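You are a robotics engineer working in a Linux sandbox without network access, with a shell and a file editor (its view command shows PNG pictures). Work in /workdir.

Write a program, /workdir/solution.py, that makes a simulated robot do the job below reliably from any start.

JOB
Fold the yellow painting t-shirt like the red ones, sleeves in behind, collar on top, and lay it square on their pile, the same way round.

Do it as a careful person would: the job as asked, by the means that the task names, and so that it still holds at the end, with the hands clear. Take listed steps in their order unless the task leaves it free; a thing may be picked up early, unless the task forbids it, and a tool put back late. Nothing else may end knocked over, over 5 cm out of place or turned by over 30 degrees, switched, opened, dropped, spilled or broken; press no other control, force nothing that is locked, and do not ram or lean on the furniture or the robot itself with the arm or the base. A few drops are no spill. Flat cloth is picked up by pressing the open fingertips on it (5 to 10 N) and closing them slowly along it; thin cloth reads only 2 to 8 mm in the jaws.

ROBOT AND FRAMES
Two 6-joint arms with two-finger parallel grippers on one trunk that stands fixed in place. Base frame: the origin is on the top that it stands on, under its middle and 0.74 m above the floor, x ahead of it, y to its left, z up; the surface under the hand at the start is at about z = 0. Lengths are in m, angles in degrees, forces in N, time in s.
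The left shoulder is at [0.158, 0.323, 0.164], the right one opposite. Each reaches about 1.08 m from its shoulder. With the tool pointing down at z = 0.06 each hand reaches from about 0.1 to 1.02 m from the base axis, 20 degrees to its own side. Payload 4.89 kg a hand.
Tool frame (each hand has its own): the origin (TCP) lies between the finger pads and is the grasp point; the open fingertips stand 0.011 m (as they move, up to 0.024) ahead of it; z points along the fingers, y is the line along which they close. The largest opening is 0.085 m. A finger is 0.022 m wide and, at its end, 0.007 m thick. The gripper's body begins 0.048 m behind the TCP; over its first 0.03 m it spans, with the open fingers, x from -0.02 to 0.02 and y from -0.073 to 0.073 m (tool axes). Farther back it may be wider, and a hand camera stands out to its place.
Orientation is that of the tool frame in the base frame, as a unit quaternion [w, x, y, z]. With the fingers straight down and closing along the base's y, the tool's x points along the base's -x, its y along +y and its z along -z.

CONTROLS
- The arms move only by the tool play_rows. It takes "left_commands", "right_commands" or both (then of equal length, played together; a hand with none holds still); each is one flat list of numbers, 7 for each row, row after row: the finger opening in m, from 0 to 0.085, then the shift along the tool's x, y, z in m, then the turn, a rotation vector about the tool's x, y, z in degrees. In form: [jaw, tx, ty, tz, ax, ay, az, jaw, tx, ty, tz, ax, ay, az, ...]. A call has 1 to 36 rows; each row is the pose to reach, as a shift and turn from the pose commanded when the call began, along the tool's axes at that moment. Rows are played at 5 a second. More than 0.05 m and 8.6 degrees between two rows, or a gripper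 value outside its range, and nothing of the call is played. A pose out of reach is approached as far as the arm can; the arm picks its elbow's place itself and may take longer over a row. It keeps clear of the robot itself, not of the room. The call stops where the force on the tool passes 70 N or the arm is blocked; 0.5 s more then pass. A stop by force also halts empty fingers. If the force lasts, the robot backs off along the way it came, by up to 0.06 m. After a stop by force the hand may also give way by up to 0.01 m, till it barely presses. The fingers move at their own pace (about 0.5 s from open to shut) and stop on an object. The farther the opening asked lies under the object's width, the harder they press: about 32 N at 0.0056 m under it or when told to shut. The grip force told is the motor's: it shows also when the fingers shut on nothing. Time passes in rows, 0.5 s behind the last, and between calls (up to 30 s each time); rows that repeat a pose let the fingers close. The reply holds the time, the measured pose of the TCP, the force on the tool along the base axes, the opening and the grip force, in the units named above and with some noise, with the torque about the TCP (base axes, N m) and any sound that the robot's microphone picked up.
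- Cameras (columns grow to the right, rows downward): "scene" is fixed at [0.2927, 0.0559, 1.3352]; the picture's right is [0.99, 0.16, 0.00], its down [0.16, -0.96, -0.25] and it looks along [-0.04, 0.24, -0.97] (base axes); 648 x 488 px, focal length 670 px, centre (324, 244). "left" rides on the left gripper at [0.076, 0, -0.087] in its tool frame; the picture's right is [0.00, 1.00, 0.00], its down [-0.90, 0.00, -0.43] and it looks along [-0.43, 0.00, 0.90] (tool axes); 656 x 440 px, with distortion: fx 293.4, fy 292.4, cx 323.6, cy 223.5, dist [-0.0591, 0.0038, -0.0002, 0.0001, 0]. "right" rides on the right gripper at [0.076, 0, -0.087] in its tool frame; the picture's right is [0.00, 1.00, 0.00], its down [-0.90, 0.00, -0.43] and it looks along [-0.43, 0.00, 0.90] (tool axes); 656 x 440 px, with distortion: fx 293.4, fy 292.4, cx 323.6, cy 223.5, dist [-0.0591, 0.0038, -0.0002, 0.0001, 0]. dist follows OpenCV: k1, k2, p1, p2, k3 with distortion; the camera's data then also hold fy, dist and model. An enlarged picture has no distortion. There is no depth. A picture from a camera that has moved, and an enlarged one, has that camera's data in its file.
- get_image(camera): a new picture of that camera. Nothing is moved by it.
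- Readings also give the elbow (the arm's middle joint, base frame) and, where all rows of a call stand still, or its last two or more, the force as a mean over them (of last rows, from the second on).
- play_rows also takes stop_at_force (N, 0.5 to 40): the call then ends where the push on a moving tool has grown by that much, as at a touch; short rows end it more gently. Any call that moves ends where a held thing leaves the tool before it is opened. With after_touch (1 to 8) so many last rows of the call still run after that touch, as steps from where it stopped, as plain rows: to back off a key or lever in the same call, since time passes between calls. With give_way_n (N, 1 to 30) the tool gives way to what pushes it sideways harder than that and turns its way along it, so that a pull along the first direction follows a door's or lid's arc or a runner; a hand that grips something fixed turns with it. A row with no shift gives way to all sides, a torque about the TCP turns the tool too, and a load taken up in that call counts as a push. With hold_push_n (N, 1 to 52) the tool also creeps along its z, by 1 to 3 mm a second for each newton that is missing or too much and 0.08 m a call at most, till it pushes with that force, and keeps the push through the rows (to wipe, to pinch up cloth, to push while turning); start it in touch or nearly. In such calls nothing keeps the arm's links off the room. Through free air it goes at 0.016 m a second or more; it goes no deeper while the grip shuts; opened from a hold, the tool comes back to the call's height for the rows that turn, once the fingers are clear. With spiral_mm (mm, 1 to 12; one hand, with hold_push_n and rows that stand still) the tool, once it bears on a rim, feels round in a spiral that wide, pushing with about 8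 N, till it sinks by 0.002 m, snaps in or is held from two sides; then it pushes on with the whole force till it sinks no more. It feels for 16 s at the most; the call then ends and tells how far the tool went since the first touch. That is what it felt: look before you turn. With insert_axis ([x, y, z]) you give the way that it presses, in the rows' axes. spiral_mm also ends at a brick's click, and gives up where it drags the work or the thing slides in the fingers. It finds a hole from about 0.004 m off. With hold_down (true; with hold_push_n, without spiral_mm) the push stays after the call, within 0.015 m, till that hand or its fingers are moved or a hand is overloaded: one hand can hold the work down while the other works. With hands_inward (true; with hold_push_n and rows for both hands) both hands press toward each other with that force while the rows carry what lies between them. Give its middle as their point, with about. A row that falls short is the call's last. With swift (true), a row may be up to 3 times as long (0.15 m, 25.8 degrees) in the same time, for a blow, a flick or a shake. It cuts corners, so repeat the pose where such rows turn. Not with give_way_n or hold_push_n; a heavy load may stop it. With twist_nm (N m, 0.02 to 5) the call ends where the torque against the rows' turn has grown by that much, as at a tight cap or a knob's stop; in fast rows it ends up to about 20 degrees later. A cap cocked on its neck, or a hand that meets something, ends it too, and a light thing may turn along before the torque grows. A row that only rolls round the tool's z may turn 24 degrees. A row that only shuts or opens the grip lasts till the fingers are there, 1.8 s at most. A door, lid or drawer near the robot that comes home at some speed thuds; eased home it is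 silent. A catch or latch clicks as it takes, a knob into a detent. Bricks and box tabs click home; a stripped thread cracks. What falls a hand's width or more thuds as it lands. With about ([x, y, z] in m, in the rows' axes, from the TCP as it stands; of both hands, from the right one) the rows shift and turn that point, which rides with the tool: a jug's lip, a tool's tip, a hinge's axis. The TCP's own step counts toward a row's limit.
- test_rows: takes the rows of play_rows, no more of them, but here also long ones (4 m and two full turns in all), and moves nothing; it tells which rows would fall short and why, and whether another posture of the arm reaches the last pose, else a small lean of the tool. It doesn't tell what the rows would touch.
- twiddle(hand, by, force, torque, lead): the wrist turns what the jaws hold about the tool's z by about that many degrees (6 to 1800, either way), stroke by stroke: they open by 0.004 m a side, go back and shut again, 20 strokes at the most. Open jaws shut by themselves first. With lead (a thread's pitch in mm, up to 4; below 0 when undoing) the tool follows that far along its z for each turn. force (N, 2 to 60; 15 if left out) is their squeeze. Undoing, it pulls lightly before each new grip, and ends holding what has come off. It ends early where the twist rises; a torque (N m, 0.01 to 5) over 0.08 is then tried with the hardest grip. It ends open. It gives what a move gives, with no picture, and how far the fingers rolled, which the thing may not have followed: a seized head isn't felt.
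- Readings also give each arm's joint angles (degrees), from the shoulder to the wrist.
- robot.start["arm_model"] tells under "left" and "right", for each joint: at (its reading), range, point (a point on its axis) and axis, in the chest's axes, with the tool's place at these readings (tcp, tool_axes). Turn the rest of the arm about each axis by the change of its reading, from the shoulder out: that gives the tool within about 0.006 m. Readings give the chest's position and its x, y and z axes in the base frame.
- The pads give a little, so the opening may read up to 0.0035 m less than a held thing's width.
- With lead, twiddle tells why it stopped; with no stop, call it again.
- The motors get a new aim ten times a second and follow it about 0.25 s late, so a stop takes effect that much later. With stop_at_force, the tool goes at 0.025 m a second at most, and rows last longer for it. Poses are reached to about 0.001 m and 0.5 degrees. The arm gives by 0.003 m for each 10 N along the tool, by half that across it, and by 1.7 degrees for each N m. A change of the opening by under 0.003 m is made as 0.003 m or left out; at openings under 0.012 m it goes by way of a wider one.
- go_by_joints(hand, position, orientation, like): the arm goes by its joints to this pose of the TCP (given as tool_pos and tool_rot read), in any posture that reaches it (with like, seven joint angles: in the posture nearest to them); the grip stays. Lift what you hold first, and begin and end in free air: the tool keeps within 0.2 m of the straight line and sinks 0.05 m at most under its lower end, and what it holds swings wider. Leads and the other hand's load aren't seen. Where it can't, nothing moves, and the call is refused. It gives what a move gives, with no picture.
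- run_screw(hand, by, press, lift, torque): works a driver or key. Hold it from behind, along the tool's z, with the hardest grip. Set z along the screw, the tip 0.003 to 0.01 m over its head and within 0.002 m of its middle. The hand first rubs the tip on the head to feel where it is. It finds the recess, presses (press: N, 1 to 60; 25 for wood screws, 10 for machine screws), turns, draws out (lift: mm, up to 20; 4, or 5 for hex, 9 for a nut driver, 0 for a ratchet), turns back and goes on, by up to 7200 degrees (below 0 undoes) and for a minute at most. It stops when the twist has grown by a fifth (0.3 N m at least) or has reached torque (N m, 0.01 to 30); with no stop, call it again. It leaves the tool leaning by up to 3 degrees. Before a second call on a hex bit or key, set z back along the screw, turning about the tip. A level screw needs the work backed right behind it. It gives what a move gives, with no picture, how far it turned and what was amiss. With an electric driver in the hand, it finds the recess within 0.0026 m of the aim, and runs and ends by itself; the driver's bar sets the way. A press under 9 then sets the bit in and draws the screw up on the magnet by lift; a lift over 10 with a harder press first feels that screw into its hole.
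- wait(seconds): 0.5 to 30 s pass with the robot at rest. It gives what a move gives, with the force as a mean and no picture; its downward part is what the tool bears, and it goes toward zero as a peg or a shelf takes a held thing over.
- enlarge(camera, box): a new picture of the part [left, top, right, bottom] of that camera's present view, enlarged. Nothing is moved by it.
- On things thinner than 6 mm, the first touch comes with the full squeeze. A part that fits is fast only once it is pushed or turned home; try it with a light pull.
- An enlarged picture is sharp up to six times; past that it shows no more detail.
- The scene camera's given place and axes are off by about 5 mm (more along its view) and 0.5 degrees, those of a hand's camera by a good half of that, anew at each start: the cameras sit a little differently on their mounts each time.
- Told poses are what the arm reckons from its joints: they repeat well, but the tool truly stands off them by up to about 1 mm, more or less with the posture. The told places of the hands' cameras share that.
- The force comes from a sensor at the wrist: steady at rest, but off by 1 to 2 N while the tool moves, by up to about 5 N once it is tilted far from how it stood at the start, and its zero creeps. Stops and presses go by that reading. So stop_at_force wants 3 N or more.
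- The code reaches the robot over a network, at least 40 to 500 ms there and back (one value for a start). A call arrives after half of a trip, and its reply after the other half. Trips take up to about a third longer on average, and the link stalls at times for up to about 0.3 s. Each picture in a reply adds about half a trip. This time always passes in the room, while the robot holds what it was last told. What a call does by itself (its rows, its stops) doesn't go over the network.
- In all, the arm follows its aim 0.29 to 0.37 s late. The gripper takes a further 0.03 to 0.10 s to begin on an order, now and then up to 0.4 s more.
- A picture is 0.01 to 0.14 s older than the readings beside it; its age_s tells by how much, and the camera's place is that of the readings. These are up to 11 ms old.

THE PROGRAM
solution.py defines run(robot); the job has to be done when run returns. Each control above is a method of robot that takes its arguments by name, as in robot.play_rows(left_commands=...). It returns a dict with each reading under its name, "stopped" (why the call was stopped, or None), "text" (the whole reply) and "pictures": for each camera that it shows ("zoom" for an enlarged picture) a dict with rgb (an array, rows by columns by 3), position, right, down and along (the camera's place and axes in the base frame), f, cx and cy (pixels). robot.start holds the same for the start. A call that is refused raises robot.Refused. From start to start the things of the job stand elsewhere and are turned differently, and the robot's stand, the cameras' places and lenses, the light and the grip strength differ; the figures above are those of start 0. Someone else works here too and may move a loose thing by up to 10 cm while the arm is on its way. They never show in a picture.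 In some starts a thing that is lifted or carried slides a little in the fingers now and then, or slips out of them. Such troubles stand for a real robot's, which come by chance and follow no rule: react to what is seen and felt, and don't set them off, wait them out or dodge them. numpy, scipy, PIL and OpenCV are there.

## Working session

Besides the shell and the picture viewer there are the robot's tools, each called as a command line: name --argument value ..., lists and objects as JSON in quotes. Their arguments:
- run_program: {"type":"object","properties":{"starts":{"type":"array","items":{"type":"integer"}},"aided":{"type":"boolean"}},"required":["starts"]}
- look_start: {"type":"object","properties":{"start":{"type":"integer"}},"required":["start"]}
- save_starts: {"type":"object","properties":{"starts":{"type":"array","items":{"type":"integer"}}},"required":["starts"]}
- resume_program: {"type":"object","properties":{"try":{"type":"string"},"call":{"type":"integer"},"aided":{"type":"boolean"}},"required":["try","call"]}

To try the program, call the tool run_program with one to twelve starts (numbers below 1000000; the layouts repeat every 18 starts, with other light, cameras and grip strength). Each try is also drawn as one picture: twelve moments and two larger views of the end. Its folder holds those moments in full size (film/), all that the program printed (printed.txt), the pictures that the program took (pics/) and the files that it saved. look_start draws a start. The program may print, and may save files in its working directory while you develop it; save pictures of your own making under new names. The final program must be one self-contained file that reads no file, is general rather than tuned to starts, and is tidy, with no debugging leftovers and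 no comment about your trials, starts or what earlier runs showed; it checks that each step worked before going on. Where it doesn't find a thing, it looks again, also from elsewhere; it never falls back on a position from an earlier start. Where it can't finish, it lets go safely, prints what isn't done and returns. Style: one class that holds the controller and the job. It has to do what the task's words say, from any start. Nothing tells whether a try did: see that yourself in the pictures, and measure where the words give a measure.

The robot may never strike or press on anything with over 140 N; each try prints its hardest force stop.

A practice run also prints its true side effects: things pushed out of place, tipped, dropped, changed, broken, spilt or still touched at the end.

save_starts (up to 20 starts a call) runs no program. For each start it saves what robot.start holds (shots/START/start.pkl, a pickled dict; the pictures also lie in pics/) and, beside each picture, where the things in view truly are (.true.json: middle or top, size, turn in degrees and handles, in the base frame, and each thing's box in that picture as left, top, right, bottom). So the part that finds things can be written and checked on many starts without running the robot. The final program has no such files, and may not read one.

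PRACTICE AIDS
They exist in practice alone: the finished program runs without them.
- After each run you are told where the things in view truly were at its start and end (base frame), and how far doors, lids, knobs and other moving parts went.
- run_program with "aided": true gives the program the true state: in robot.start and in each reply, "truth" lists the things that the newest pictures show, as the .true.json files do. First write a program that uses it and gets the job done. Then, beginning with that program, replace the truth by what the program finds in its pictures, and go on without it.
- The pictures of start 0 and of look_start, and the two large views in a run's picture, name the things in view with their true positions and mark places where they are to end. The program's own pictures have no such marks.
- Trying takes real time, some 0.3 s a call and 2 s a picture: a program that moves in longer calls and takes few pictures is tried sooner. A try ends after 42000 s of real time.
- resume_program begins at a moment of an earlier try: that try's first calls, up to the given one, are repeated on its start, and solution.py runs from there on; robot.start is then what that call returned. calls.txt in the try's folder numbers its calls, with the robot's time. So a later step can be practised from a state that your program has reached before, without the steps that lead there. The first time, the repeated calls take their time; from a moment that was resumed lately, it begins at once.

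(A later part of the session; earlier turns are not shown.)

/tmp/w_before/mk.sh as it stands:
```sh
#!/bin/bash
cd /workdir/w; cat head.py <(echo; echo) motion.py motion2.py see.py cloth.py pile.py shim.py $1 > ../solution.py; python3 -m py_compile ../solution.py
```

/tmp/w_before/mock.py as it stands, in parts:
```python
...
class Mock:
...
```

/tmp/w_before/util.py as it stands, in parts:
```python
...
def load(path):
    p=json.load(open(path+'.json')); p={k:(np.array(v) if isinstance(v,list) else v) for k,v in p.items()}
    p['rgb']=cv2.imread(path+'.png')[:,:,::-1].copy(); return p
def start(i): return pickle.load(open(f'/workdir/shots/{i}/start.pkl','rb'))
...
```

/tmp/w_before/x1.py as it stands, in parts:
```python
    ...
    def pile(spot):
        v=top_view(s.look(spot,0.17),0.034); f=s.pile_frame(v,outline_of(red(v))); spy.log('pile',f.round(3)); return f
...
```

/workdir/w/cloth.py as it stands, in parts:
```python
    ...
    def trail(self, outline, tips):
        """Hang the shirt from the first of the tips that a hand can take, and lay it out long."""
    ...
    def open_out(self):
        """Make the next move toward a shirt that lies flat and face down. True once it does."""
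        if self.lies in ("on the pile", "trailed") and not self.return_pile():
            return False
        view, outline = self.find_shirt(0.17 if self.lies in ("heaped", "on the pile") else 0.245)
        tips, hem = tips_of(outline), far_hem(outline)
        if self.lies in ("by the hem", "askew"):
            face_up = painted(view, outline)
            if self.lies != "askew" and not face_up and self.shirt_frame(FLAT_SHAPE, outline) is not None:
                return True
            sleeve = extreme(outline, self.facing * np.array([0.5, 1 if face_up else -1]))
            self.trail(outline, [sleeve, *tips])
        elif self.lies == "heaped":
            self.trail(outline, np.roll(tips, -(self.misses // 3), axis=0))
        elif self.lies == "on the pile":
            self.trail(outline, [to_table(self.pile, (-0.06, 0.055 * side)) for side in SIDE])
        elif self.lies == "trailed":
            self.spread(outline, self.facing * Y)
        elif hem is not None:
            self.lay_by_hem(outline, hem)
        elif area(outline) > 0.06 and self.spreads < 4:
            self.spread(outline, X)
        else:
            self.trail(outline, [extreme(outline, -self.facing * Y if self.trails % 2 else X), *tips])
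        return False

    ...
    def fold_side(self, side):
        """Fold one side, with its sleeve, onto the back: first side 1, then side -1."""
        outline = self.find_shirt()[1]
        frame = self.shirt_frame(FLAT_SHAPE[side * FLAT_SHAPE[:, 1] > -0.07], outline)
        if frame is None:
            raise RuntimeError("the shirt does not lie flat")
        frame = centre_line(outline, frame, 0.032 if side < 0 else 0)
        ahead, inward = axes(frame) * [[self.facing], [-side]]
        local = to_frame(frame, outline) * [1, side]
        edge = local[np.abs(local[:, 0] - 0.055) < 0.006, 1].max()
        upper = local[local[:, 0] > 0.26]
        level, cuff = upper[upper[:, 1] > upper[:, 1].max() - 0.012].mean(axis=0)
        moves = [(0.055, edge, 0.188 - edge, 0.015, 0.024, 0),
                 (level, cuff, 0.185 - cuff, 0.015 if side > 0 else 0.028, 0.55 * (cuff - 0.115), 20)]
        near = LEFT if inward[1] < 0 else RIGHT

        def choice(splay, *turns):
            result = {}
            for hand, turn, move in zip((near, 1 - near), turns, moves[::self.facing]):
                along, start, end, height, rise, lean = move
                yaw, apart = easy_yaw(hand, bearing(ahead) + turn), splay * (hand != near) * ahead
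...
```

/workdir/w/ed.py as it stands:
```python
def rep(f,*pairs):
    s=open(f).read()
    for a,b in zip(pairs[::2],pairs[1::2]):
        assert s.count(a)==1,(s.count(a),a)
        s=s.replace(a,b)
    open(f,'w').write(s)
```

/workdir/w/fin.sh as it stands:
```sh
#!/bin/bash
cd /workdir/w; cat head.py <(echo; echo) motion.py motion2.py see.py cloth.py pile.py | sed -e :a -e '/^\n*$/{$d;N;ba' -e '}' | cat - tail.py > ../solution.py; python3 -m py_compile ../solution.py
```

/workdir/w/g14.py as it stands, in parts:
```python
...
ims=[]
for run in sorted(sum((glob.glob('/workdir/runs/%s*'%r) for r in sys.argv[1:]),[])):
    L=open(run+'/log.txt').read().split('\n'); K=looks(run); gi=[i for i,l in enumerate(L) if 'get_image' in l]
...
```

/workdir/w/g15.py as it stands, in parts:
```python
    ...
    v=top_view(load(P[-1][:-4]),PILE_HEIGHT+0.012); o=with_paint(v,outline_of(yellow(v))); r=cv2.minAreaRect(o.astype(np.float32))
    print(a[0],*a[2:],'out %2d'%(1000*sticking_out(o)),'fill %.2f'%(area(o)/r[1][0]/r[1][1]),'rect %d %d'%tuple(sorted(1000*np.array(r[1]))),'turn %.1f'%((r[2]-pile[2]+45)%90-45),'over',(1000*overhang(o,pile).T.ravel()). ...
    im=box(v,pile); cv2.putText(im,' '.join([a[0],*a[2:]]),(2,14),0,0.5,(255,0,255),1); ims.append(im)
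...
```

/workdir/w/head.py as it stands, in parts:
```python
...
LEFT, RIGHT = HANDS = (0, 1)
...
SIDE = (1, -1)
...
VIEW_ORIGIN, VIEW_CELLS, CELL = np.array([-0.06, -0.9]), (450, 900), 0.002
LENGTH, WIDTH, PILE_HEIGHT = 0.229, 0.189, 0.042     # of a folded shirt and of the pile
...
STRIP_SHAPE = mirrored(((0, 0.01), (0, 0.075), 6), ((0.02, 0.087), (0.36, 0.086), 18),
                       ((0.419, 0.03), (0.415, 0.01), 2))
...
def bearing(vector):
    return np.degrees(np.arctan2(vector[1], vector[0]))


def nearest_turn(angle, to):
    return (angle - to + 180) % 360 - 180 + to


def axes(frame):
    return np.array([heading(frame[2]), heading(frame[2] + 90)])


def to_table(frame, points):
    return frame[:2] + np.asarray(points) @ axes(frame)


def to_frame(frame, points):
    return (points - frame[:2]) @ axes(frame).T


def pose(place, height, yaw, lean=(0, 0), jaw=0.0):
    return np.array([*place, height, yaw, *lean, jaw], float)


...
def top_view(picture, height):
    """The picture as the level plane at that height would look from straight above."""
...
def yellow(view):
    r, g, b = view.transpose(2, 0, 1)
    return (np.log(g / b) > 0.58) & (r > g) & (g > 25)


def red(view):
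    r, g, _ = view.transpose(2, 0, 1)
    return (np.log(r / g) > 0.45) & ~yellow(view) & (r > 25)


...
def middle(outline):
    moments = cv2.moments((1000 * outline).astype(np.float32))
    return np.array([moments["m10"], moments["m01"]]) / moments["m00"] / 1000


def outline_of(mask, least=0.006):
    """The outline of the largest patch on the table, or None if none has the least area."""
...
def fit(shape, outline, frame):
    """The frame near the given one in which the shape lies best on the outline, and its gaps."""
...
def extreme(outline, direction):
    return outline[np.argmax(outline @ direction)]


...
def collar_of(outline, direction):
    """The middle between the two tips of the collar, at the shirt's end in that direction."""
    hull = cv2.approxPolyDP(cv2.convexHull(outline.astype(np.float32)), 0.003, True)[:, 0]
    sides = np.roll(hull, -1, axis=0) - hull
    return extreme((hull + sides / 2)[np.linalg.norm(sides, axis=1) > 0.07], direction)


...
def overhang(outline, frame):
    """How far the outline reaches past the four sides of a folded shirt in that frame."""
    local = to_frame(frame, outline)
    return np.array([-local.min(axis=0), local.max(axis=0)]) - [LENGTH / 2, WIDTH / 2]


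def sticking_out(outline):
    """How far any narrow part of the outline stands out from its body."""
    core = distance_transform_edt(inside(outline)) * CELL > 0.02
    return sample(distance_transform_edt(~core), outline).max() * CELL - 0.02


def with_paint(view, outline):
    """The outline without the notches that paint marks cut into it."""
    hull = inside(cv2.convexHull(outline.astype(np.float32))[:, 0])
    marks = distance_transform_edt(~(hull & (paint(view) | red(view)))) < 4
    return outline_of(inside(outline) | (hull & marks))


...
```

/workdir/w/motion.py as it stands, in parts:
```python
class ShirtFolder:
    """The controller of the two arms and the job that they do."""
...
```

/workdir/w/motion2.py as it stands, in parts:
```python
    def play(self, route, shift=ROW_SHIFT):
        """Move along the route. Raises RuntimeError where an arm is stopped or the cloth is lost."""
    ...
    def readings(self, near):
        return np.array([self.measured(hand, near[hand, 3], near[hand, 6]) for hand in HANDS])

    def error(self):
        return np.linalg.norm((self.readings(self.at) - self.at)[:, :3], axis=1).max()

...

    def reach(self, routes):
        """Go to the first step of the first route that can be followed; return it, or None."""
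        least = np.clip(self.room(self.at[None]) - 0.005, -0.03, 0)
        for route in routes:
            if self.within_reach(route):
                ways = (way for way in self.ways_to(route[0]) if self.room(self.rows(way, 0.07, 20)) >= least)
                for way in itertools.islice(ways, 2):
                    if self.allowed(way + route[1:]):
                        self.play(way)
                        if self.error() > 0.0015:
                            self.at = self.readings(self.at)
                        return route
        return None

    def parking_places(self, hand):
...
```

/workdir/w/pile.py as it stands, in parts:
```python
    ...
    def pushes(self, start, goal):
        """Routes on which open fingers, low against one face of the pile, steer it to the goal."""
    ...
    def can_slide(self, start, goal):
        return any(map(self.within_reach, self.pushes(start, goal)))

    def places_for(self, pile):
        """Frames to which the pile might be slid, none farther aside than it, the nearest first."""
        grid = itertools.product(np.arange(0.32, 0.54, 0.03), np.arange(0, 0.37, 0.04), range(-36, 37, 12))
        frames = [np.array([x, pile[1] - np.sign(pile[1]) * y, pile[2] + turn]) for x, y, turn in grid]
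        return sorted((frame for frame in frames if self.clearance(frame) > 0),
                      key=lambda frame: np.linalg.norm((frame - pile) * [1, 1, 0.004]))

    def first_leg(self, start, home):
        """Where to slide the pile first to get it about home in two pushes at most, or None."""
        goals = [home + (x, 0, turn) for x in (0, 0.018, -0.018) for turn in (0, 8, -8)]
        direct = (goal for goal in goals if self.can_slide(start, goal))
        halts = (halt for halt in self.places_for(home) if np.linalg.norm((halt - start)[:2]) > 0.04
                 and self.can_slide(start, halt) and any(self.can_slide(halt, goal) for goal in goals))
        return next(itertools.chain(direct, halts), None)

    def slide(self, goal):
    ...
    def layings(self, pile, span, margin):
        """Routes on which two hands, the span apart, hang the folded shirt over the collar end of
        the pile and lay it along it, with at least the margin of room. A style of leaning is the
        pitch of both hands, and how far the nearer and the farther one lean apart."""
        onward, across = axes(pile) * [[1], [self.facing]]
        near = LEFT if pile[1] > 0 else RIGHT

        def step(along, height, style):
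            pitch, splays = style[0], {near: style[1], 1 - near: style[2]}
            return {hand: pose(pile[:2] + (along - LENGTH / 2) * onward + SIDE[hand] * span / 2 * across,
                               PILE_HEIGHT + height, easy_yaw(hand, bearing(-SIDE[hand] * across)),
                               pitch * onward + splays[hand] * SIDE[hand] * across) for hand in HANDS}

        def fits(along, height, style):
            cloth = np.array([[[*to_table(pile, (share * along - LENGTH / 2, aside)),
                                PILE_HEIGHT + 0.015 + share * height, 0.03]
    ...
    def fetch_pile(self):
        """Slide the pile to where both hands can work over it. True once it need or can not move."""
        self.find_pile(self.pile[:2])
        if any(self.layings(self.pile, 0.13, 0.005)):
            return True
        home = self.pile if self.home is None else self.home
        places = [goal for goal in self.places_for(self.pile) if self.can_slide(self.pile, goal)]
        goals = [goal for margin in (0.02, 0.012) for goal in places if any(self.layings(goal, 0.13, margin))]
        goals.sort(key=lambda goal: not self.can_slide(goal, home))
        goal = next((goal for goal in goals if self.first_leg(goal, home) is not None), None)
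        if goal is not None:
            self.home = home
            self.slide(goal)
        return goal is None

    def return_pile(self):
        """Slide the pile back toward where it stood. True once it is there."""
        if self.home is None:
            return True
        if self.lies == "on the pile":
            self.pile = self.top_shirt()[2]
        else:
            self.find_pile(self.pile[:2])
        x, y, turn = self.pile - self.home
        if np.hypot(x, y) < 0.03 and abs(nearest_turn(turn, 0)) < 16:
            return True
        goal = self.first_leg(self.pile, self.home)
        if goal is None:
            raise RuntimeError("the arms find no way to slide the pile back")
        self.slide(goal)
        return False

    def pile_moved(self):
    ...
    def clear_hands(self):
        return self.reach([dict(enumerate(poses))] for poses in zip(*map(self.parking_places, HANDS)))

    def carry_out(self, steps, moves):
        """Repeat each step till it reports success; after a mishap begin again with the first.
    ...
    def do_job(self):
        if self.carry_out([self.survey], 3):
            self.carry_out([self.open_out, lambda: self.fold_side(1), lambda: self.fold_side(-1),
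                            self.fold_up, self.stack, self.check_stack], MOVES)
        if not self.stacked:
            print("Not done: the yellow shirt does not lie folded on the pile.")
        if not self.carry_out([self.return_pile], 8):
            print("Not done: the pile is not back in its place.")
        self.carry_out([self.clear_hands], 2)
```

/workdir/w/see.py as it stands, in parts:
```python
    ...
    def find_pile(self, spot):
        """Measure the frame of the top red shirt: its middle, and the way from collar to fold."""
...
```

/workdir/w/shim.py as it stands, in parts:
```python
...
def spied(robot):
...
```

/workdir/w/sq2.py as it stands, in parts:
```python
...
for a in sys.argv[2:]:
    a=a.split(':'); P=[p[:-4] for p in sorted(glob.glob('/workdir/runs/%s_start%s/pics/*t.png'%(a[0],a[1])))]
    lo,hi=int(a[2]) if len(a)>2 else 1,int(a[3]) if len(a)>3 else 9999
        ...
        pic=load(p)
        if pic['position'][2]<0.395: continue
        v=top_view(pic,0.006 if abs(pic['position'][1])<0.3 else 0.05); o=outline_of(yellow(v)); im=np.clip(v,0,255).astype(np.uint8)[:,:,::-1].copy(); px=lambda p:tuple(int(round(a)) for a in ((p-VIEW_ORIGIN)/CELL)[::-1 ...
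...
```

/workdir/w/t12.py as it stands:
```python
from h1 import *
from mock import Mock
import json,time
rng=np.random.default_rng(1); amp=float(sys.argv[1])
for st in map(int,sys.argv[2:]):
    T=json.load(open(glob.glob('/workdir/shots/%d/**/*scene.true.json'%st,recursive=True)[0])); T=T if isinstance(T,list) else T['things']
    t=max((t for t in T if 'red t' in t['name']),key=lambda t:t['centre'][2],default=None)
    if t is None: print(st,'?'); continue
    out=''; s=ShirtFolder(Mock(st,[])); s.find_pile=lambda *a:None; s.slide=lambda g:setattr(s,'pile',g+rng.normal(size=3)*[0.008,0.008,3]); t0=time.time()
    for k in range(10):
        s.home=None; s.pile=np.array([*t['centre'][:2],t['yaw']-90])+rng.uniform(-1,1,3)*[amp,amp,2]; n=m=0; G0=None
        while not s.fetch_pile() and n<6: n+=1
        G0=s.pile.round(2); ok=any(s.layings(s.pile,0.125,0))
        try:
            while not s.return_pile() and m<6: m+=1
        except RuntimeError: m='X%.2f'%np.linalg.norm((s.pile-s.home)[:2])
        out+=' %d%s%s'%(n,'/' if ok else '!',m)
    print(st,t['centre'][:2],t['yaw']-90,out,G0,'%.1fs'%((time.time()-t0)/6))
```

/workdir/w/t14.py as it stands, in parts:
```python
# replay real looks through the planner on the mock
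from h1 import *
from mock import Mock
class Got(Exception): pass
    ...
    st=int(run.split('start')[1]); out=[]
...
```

View /tmp/m.png

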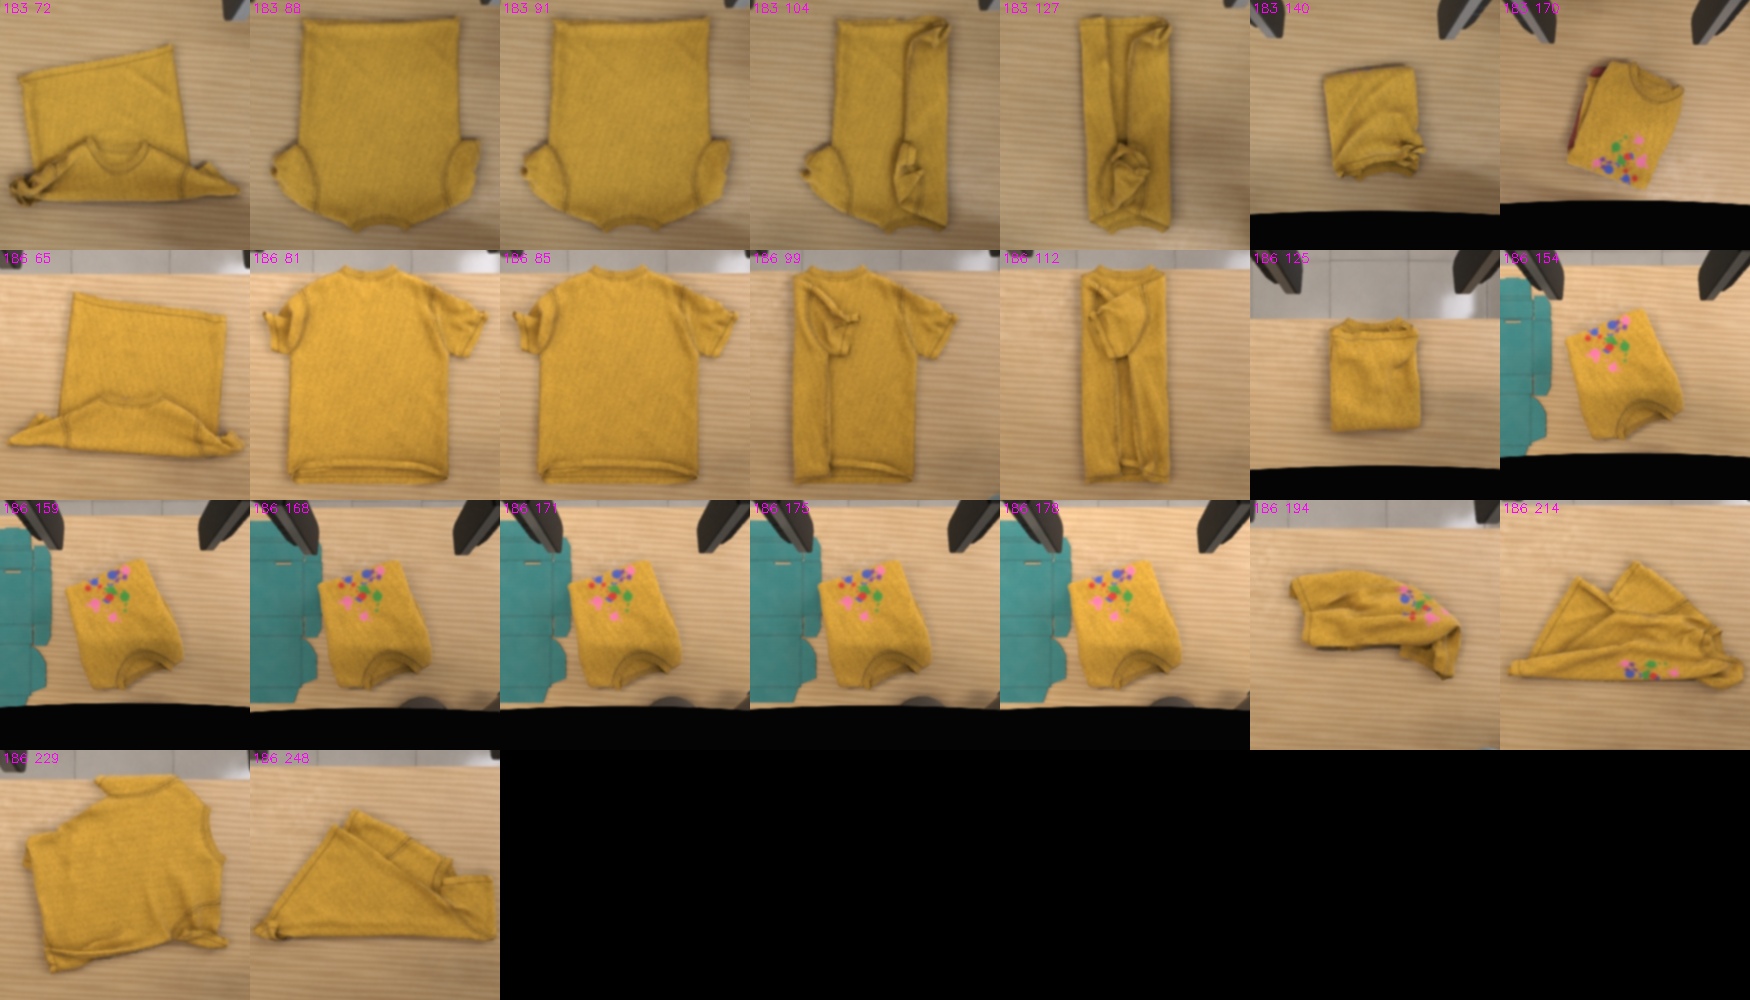

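```bash
cd /workdir/w; cat > t17.py <<'E'
from h1 import *
from mock import Mock
np.set_printoptions(suppress=True,precision=3,linewidth=200)
r='/workdir/runs/034_start186/pics/'
s=ShirtFolder(Mock(6,[])); v=top_view(load(r+'138_left'),0.034); s.find=lambda *a:(v,outline_of(red(v))); s.find_pile(None); print(s.pile)
v=top_view(load(r+'154_left'),0.054); o=with_paint(v,outline_of(yellow(v))); print(overhang(o,s.pile).T.ravel(),overhang(outline_of(yellow(v)|red(v)),s.pile).T.ravel(),to_frame(s.pile,collar_of(o,-axes(s.pile)[0])),sticking_out(o))
E
python3 t17.py; sed -n '125,160p' ../runs/034_start186/calls.txt | awk '{printf "%s:%s ",$1,substr($4,1,4)}'; echo; for s in 180 181 183 186 188 189 190 191 192 194 195 197; do echo -n "$s "; awk '{printf "%s",substr($4,1,1)}' ../runs/034_start$s/calls.txt | cut -c1-175; done
```

```text
[ 0.32   0.476 24.609]
[ 0.005 -0.003 -0.007  0.022] [ 0.005 -0.003 -0.007  0.022] [-0.119  0.011] 0.005298221281347035
125:play 126:test 127:play 128:get_ 129:test 130:play 131:play 132:play 133:play 134:test 135:play 136:get_ 137:test 138:play 139:get_ 140:play 141:test 142:play 143:get_ 144:test 145:play 146:get_ 147:test 148:play 149:get_ 150:play 151:play 152:play 153:play 154:play 155:test 156:play 157:get_ 158:test 159:play 160:get_ 
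180 gtpgtpgtpgppppptpgtpgpppppppppptpgtpgpppppppppptpgtpgpppppppptpgtpgtpgppppptpgtpgppppptpgtpgppppptpgtpgtpgppppggpptpgtp
181 gtpgtpgtpgtpgtpgpppppptpgtpgppppppppppptpgtpgppppppppptpgtpgpppppppptpgtpgtpgppppptpgtpgppppptpgtpgppppptpgtpgtpgppppggpptpgtp
183 gtpgtpgtpgppppptpgtpgtpgtpgpppppppppptpgtpgpppppppppptpgtpgppppppptpgtpgtpgppppptpgtttttttttpgppppptttpgtpgppppptpgtpgtpppptpgtttpgppppggpptpgptpgtpppptpgtpppptpgttttptpgttttp
186 gtpgtpgtpgppppptpgtpgpppppppppptpgtpgpppppppppptpgtpgppppppptpgtpgtpgppppptpgtpgppppptpgtpgppppptpgtpgtpppptpgtpgppppggpptpgptpgtpppptpgtpgptpgtpgtpgppppptpgtpgtpgpppppppppppp
188 gtpgtpgtpgppppptpgtpgpppppppppptpgtpgppppppppptpgtpgppppppptpgtpgtpgppppptpgtpgppppptpgtpgppppptpgtpgtpgppppggpptpgtp
189 gtpgtpgtpgppppptpgtpgppppppppppptpgtpgpppppppppptpgtpgppppppptpgtpgtpgppppptpgtpgppppptpgtpgppppptpgtpgtpgppppggpptpgtp
190 gtpgtpgtpgppppptpgtpgtpgpppppppppptpgtpgpppppppppptpgtpgpppppppptpgtpgtpgppppptpgtpgppppptpgtpgppppptpgtpgtpgppppggpptpgtp
191 gtpgtpgtpgppppptpgtpgpppppppppptpgtpgpppppppppptpgtpgppppppptpgtpgtpgppppptpgtpgppppptppgtpgppppptpgtpgtpppptpgtpgppppggpptpgtpgtpppptpgtpppptpgtp
192 gtpgtpgtpgppppptpgtpgppppppppppptpgtpgpppppppppptpgtpgppppppptpgtpgtpgppppptpgtpgppppptpgtpgppppptpgtpgtpgppppggpptpgtp
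194 gtpgtpgtpgppppptpgtpgpppppppppptpgtpgppppppppptpgtpgppppppptpgtpgtpgppppptpgtpgppppptpgtpgppppptpgtpgtpgppppggpptpgtp
195 gtpgtpgtpgppppptpgtpgppppppppppptpgtpgpppppppptpgtpgppppppptpgtpgtpgppppptpgtpgppppptpgtpgppppptpgtpgtpppptpgtpppptpgtpppptpgtpgtpgppppggpptpgtpgtpppptpgtpppptpgtpppptpgtp
197 gtpgtpgtpgppppptpgtpgppppppppppptpgtpgpppppppppptpgtpgpppppppptpgtpgtpgppppptpgtpgppppptpgtpgppppptpgtpgtpgppppggpptpgtp
```

```bash
cd /workdir/w; cat > g16.py <<'E'
# strips and packets of final runs (first attempt)
from h1 import *
ims=[]
for run in sorted(sum((glob.glob('/workdir/runs/%s*'%r) for r in sys.argv[1:]),[])):
    st=int(run.split('start')[1]); f=-1 if st%18 in (3,7,11) else 1; got=[]
    for p in sorted(glob.glob(run+'/pics/*t.png'))[12:]:
        pic=load(p[:-4])
        if pic['position'][2]<0.395 or abs(pic['position'][1])>0.2: continue
        v=top_view(pic,0.006); o=outline_of(yellow(v))
        if o is None: continue
        w=np.ptp(o,axis=0)
        if got or (w[0]>0.38 and w[1]<0.23):
            im=np.clip(v,0,255).astype(np.uint8)[:,:,::-1].copy(); c=(((o.min(0)+o.max(0))/2-VIEW_ORIGIN)/CELL)[::-1]
            im=cv2.resize(cv2.getRectSubPix(im,(115,235),tuple(c))[::-f,::-f],None,fx=1.35,fy=1.35,interpolation=cv2.INTER_CUBIC); cv2.putText(im,str(st),(2,12),0,0.42,(255,0,255),1); got.append(im)
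            if len(got)==1:
                fr,g=fit(STRIP_SHAPE,o,np.array([extreme(o,-f*X)[0],middle(o)[1],bearing(f*X)])); a,b=to_frame(fr,o).T; c=to_frame(fr,collar_of(o,axes(fr)[0]))[1]
                print(st,fr.round(3),'collar %d'%(1000*c),*['%d/%d'%(1000*b[abs(a-l)<0.006].max(),-1000*b[abs(a-l)<0.006].min()) for l in (0.03,0.12,0.2,0.28,0.35)])
            if len(got)==2: break
    ims+=got+[0*got[0]]*(2-len(got))
while len(ims)%12: ims.append(0*ims[0])
cv2.imwrite('/tmp/m.png',np.vstack([np.hstack(ims[i:i+12]) for i in range(0,len(ims),12)]))
E
python3 g16.py 034
```

```text
180 [0.148 0.001 0.102] collar -9 79/80 81/80 81/80 80/81 82/83
181 [ 0.087 -0.012  4.422] collar -7 81/85 83/80 84/80 82/82 82/83
183 [ 6.5700e-01  2.4000e-02 -1.7802e+02] collar 11 91/88 86/86 85/84 82/81 78/83
186 [ 0.139 -0.006  0.84 ] collar -5 81/86 86/85 85/84 84/83 83/82
188 [ 0.141 -0.012  2.155] collar -5 83/84 84/86 85/83 84/82 83/83
189 [ 0.126 -0.005  0.061] collar 0 84/85 86/83 84/79 82/77 82/79
190 [ 0.104 -0.011  1.551] collar -2 86/87 86/87 86/83 84/82 82/84
191 [ 6.57000e-01  1.00000e-03 -1.81748e+02] collar 8 80/79 83/79 83/74 82/68 84/68
192 [ 0.101 -0.008  0.349] collar 1 78/83 81/82 81/82 82/81 82/83
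194 [ 0.097 -0.003 -0.498] collar -2 81/82 84/83 85/86 83/84 84/81
195 [ 0.132 -0.008  1.388] collar 0 83/86 85/84 83/80 81/82 80/80
197 [ 0.106 -0.01   4.031] collar -1 77/83 81/83 83/78 84/74 83/75
```

View /tmp/m.png

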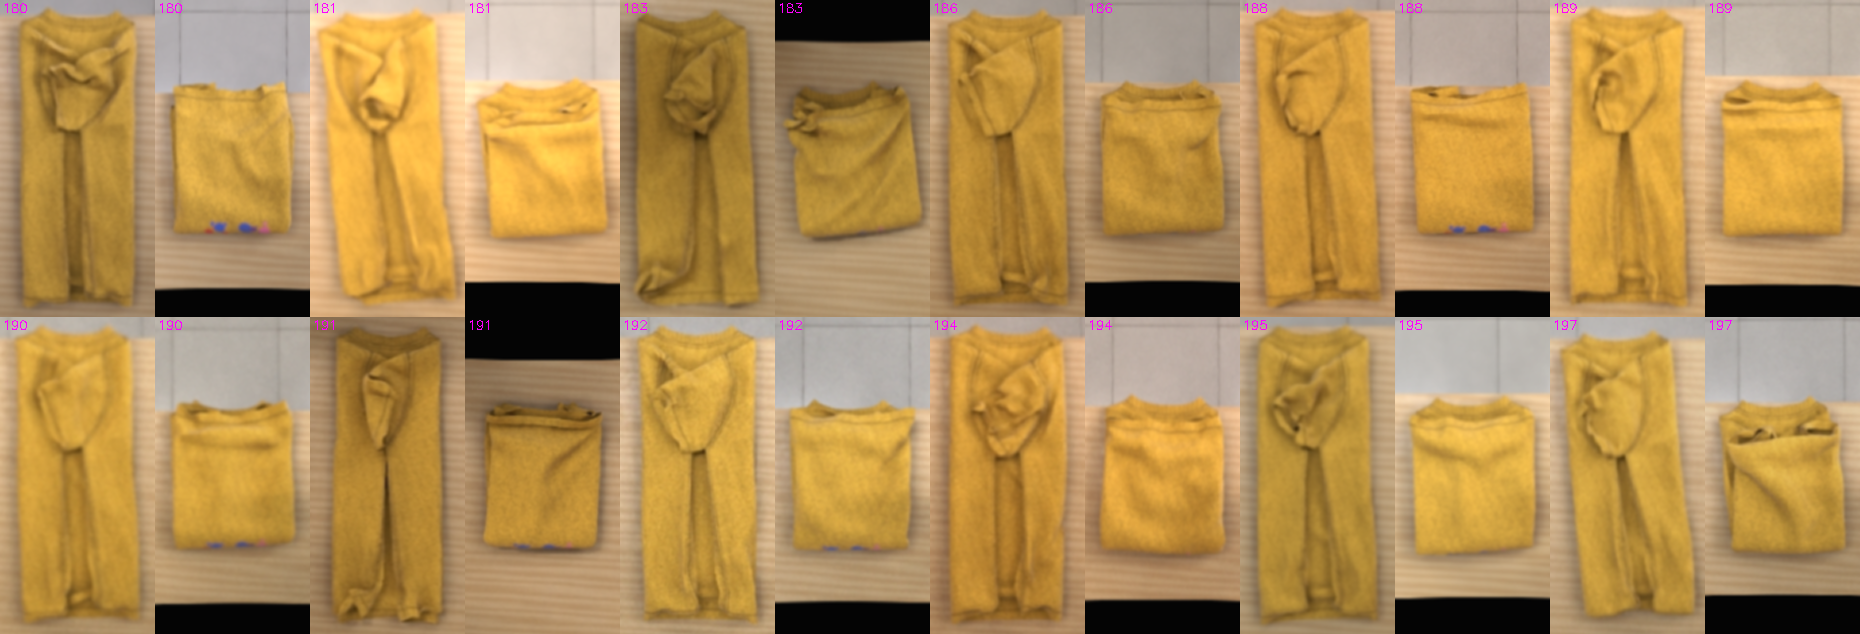

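```bash
cd /workdir/w; python3 - <<'E'
from ed import rep
rep('motion2.py','''    def reach(self, routes):
        """Go to the first step of the first route that can be followed; return it, or None."""
''','''    def plan(self, routes):
        """The first route that can be followed and a way to its first step, or None."""
''','''                        self.play(way)
                        if self.error() > 0.0015:
                            self.at = self.readings(self.at)
                        return route
        return None
''','''                        return route, way
        return None

    def reach(self, routes):
        """Go to the first step of the first route that can be followed; return it, or None."""
        route, way = self.plan(routes) or (None, None)
        if route:
            self.play(way)
            if self.error() > 0.0015:
                self.at = self.readings(self.at)
        return route
''')
rep('pile.py','''        goals = [home + (x, 0, turn) for x in (0, 0.018, -0.018) for turn in (0, 8, -8)]
        direct = (goal for goal in goals if self.can_slide(start, goal))
        halts = (halt for halt in self.places_for(home) if np.linalg.norm((halt - start)[:2]) > 0.04
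                 and self.can_slide(start, halt) and any(self.can_slide(halt, goal) for goal in goals))
''','''        goals = [home + (x, 0, turn) for turn in (0, 8, -8, 15, -15) for x in (0, 0.018, -0.018)]
        direct = (goal for goal in goals if self.plan(self.pushes(start, goal)))
        halts = (halt for halt in self.places_for(home)
                 if np.linalg.norm((halt - start)[:2]) > 0.04 and self.can_slide(start, halt)
                 and any(self.plan(self.pushes(halt, goal)) for goal in goals)
                 and self.plan(self.pushes(start, halt)))
''','''        if any(self.layings(self.pile, 0.13, 0.005)):
''','''        if self.plan(self.layings(self.pile, 0.13, 0.005)):
''','''        goal = next((goal for goal in goals if self.first_leg(goal, home) is not None), None)
        if goal is not None:
            self.home = home
            self.slide(goal)
        return goal is None
''','''        for goal in goals:
            if (self.plan(self.pushes(self.pile, goal)) and self.plan(self.layings(goal, 0.13, 0.005))
                    and self.first_leg(goal, home) is not None):
                self.home = home
                self.slide(goal)
                return False
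        return True
''','''        x, y, turn = self.pile - self.home
        if np.hypot(x, y) < 0.03 and abs(nearest_turn(turn, 0)) < 16:
            return True
        goal = self.first_leg(self.pile, self.home)
        if goal is None:
            raise RuntimeError("the arms find no way to slide the pile back")
        self.slide(goal)
        return False
''','''        x, y, turn = self.pile - self.home
        astray = max(np.hypot(x, y) / 0.03, abs(nearest_turn(turn, 0)) / 18)
        goal = self.first_leg(self.pile, self.home) if astray > 1 else None
        if goal is not None:
            self.slide(goal)
        elif astray > 1.4:
            raise RuntimeError("the arms find no way to slide the pile back")
        return goal is None
''','''        near = LEFT if pile[1] > 0 else RIGHT

        def step(''','''        near, collar = LEFT if pile[1] > 0 else RIGHT, to_table(pile, (0.005 - LENGTH / 2, -0.004))

        def step(''','''pose(pile[:2] + (along - LENGTH / 2) * onward + SIDE[hand] * span / 2 * across,''','''pose(collar + along * onward + SIDE[hand] * span / 2 * across,''',
'self.carry_out([self.return_pile], 8)','self.carry_out([self.return_pile], 12)')
rep('cloth.py','''            self.trail(outline, [to_table(self.pile, (-0.06, 0.055 * side)) for side in SIDE])
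''','''            self.trail(outline, [to_table(self.pile, (along, 0.055 * side))
                                 for along in (-0.06, -0.02, 0.03, 0.08) for side in SIDE])
''','local[:, 0] - 0.055) < 0.006','local[:, 0] - 0.044) < 0.006','[(0.055, edge,','[(0.044, edge,')
E
cat > x10.py <<'E'
def run(robot):
    robot.start['pictures']=pickle.load(open('/workdir/shots/3/start.pkl','rb'))['pictures']
    spy,s=spied(robot); s.home=np.array([0.269,-0.587,182]); s.pile=np.array([0.35,-0.428,182]); s.lies='on the pile'
    print(s.carry_out([s.return_pile],12),s.pile); s.clear_hands()
E
./mk.sh x10.py; (timeout 500 python3 t12.py 0.004 3 7 & timeout 500 python3 t12.py 0.004 11 15 6; wait) | cut -c1-160
```

```text
3 [0.269, -0.588] -178.0  1/1 1/1 1/1 1/1 1/1 1/1 1/1 1/1 1/1 1/1 [   0.37   -0.38 -201.11] 16.4s
7 [0.255, -0.633] -157.0  1/1 1/1 1/1 1/1 1/1 1/2 1/1 1/1 1/2 1/1 [   0.51   -0.35 -132.75] 26.6s
11 [0.239, -0.676] -152.0  1/2 1/2 1/1 1/2 1/2 1/2 1/1 1/2 1/2 1/2 [   0.5    -0.36 -145.18] 56.1s
15 [0.369, 0.607] 33.0  1/1 1/1 1/1 1/1 1/1 1/1 1/1 1/1 1/1 1/1 [ 0.38  0.48 26.04] 6.7s
6 [0.297, 0.518] 21.0  0/0 0/0 0/0 0/0 0/0 0/0 0/0 0/0 0/0 0/0 [ 0.3   0.52 22.38] 0.3s
```

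resume_program --try "034_start183" --call 161 --aided true

```text
start 183: the program ran to its end; ended at 346 s after 18 calls; force stops 0; side effects: none; picture: runs/035_start183/film.png
truly, at the start (base frame, m): painting t-shirt middle [0.266, -0.272, 0.026], its own corners (two of the hem, then the upper outer ends) [[0.284, -0.278, 0.001], [0.248, -0.222, 0.001], [0.224, -0.186, 0.005], [0.335, -0.343, 0.001]], the middle of its top edge [0.261, -0.157, 0.001], 24% lying open; folded red t-shirt middle [0.268, -0.588, 0.031], turned -88.0 degrees; folded red t-shirt middle [0.278, -0.584, 0.01], turned -91.0 degrees; teal box left lid wing middle [0.287, -0.782, 0.002], turned to 0.0 degrees (shut 90.0, open 0.0); box leaflet middle [0.529, -0.935, 0.133], turned -90.0 degrees; teal box lid flap middle [0.361, -0.895, 0.002], turned to 0.0 degrees (shut 90.0, open 0.0)
truly, at the end (base frame, m): painting t-shirt middle [0.264, -0.609, 0.057], its own corners (two of the hem, then the upper outer ends) [[0.353, -0.545, 0.047], [0.336, -0.661, 0.049], [0.284, -0.646, 0.063], [0.278, -0.62, 0.058]], the middle of its top edge [0.381, -0.649, 0.043], 28% lying open; folded red t-shirt middle [0.274, -0.594, 0.031], turned -97.0 degrees; folded red t-shirt middle [0.288, -0.588, 0.01], turned -94.0 degrees
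truly, parts that move: teal box left lid wing turns from 90 (shut) to 0 (open) degrees: 0 at the start, 0 to 0 on the way, 0 at the end; teal box lid flap turns from 90 (shut) to 0 (open) degrees: 0 at the start, 0 to 0 on the way, 0 at the end; teal box left side turns from 90 (shut) to 0 (open) degrees: 0 at the start, 0 to 0 on the way, 0 at the end; teal box lid turns from 90 (shut) to 0 (open) degrees: -0 at the start, -0 to -0 on the way, -0 at the end; teal box right lid wing turns from 90 (shut) to 0 (open) degrees: 0 at the start, 0 to 0 on the way, 0 at the end; teal box left back ear turns from 90 (shut) to 0 (open) degrees: 0 at the start, 0 to 0 on the way, 0 at the end; teal box back wall turns from 90 (shut) to 0 (open) degrees: -0 at the start, -0 to -0 on the way, -0 at the end
True [  0.274  -0.608 173.102]
```

```bash
cd /workdir/w; ./fin.sh; awk 'length>110' ../solution.py; grep -c -E 'spy|Spy|truth|pickle|open\(' ../solution.py; cp ../solution.py old/final_v2.py; sed -n '/def first_leg/,/def slide/p;/def fetch_pile/,/def pile_moved/p' ../solution.py; python3 t14.py 033_start157
```

```text
0
    def first_leg(self, start, home):
        """Where to slide the pile first to get it about home in two pushes at most, or None."""
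        goals = [home + (x, 0, turn) for turn in (0, 8, -8, 15, -15) for x in (0, 0.018, -0.018)]
        direct = (goal for goal in goals if self.plan(self.pushes(start, goal)))
        halts = (halt for halt in self.places_for(home)
                 if np.linalg.norm((halt - start)[:2]) > 0.04 and self.can_slide(start, halt)
                 and any(self.plan(self.pushes(halt, goal)) for goal in goals)
                 and self.plan(self.pushes(start, halt)))
        return next(itertools.chain(direct, halts), None)

    def slide(self, goal):
    def fetch_pile(self):
        """Slide the pile to where both hands can work over it. True once it need or can not move."""
        self.find_pile(self.pile[:2])
        if self.plan(self.layings(self.pile, 0.13, 0.005)):
            return True
        home = self.pile if self.home is None else self.home
        places = [goal for goal in self.places_for(self.pile) if self.can_slide(self.pile, goal)]
        goals = [goal for margin in (0.02, 0.012) for goal in places if any(self.layings(goal, 0.13, margin))]
        goals.sort(key=lambda goal: not self.can_slide(goal, home))
        for goal in goals:
            if (self.plan(self.pushes(self.pile, goal)) and self.plan(self.layings(goal, 0.13, 0.005))
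                    and self.first_leg(goal, home) is not None):
                self.home = home
                self.slide(goal)
                return False
        return True

    def return_pile(self):
        """Slide the pile back toward where it stood. True once it is there."""
        if self.home is None:
            return True
        if self.lies == "on the pile":
            self.pile = self.top_shirt()[2]
        else:
            self.find_pile(self.pile[:2])
        x, y, turn = self.pile - self.home
        astray = max(np.hypot(x, y) / 0.03, abs(nearest_turn(turn, 0)) / 18)
        goal = self.first_leg(self.pile, self.home) if astray > 1 else None
        if goal is not None:
            self.slide(goal)
        elif astray > 1.4:
            raise RuntimeError("the arms find no way to slide the pile back")
        return goal is None

    def pile_moved(self):
157 ['trailed', 'spread', 'spread', 'by the hem']
```

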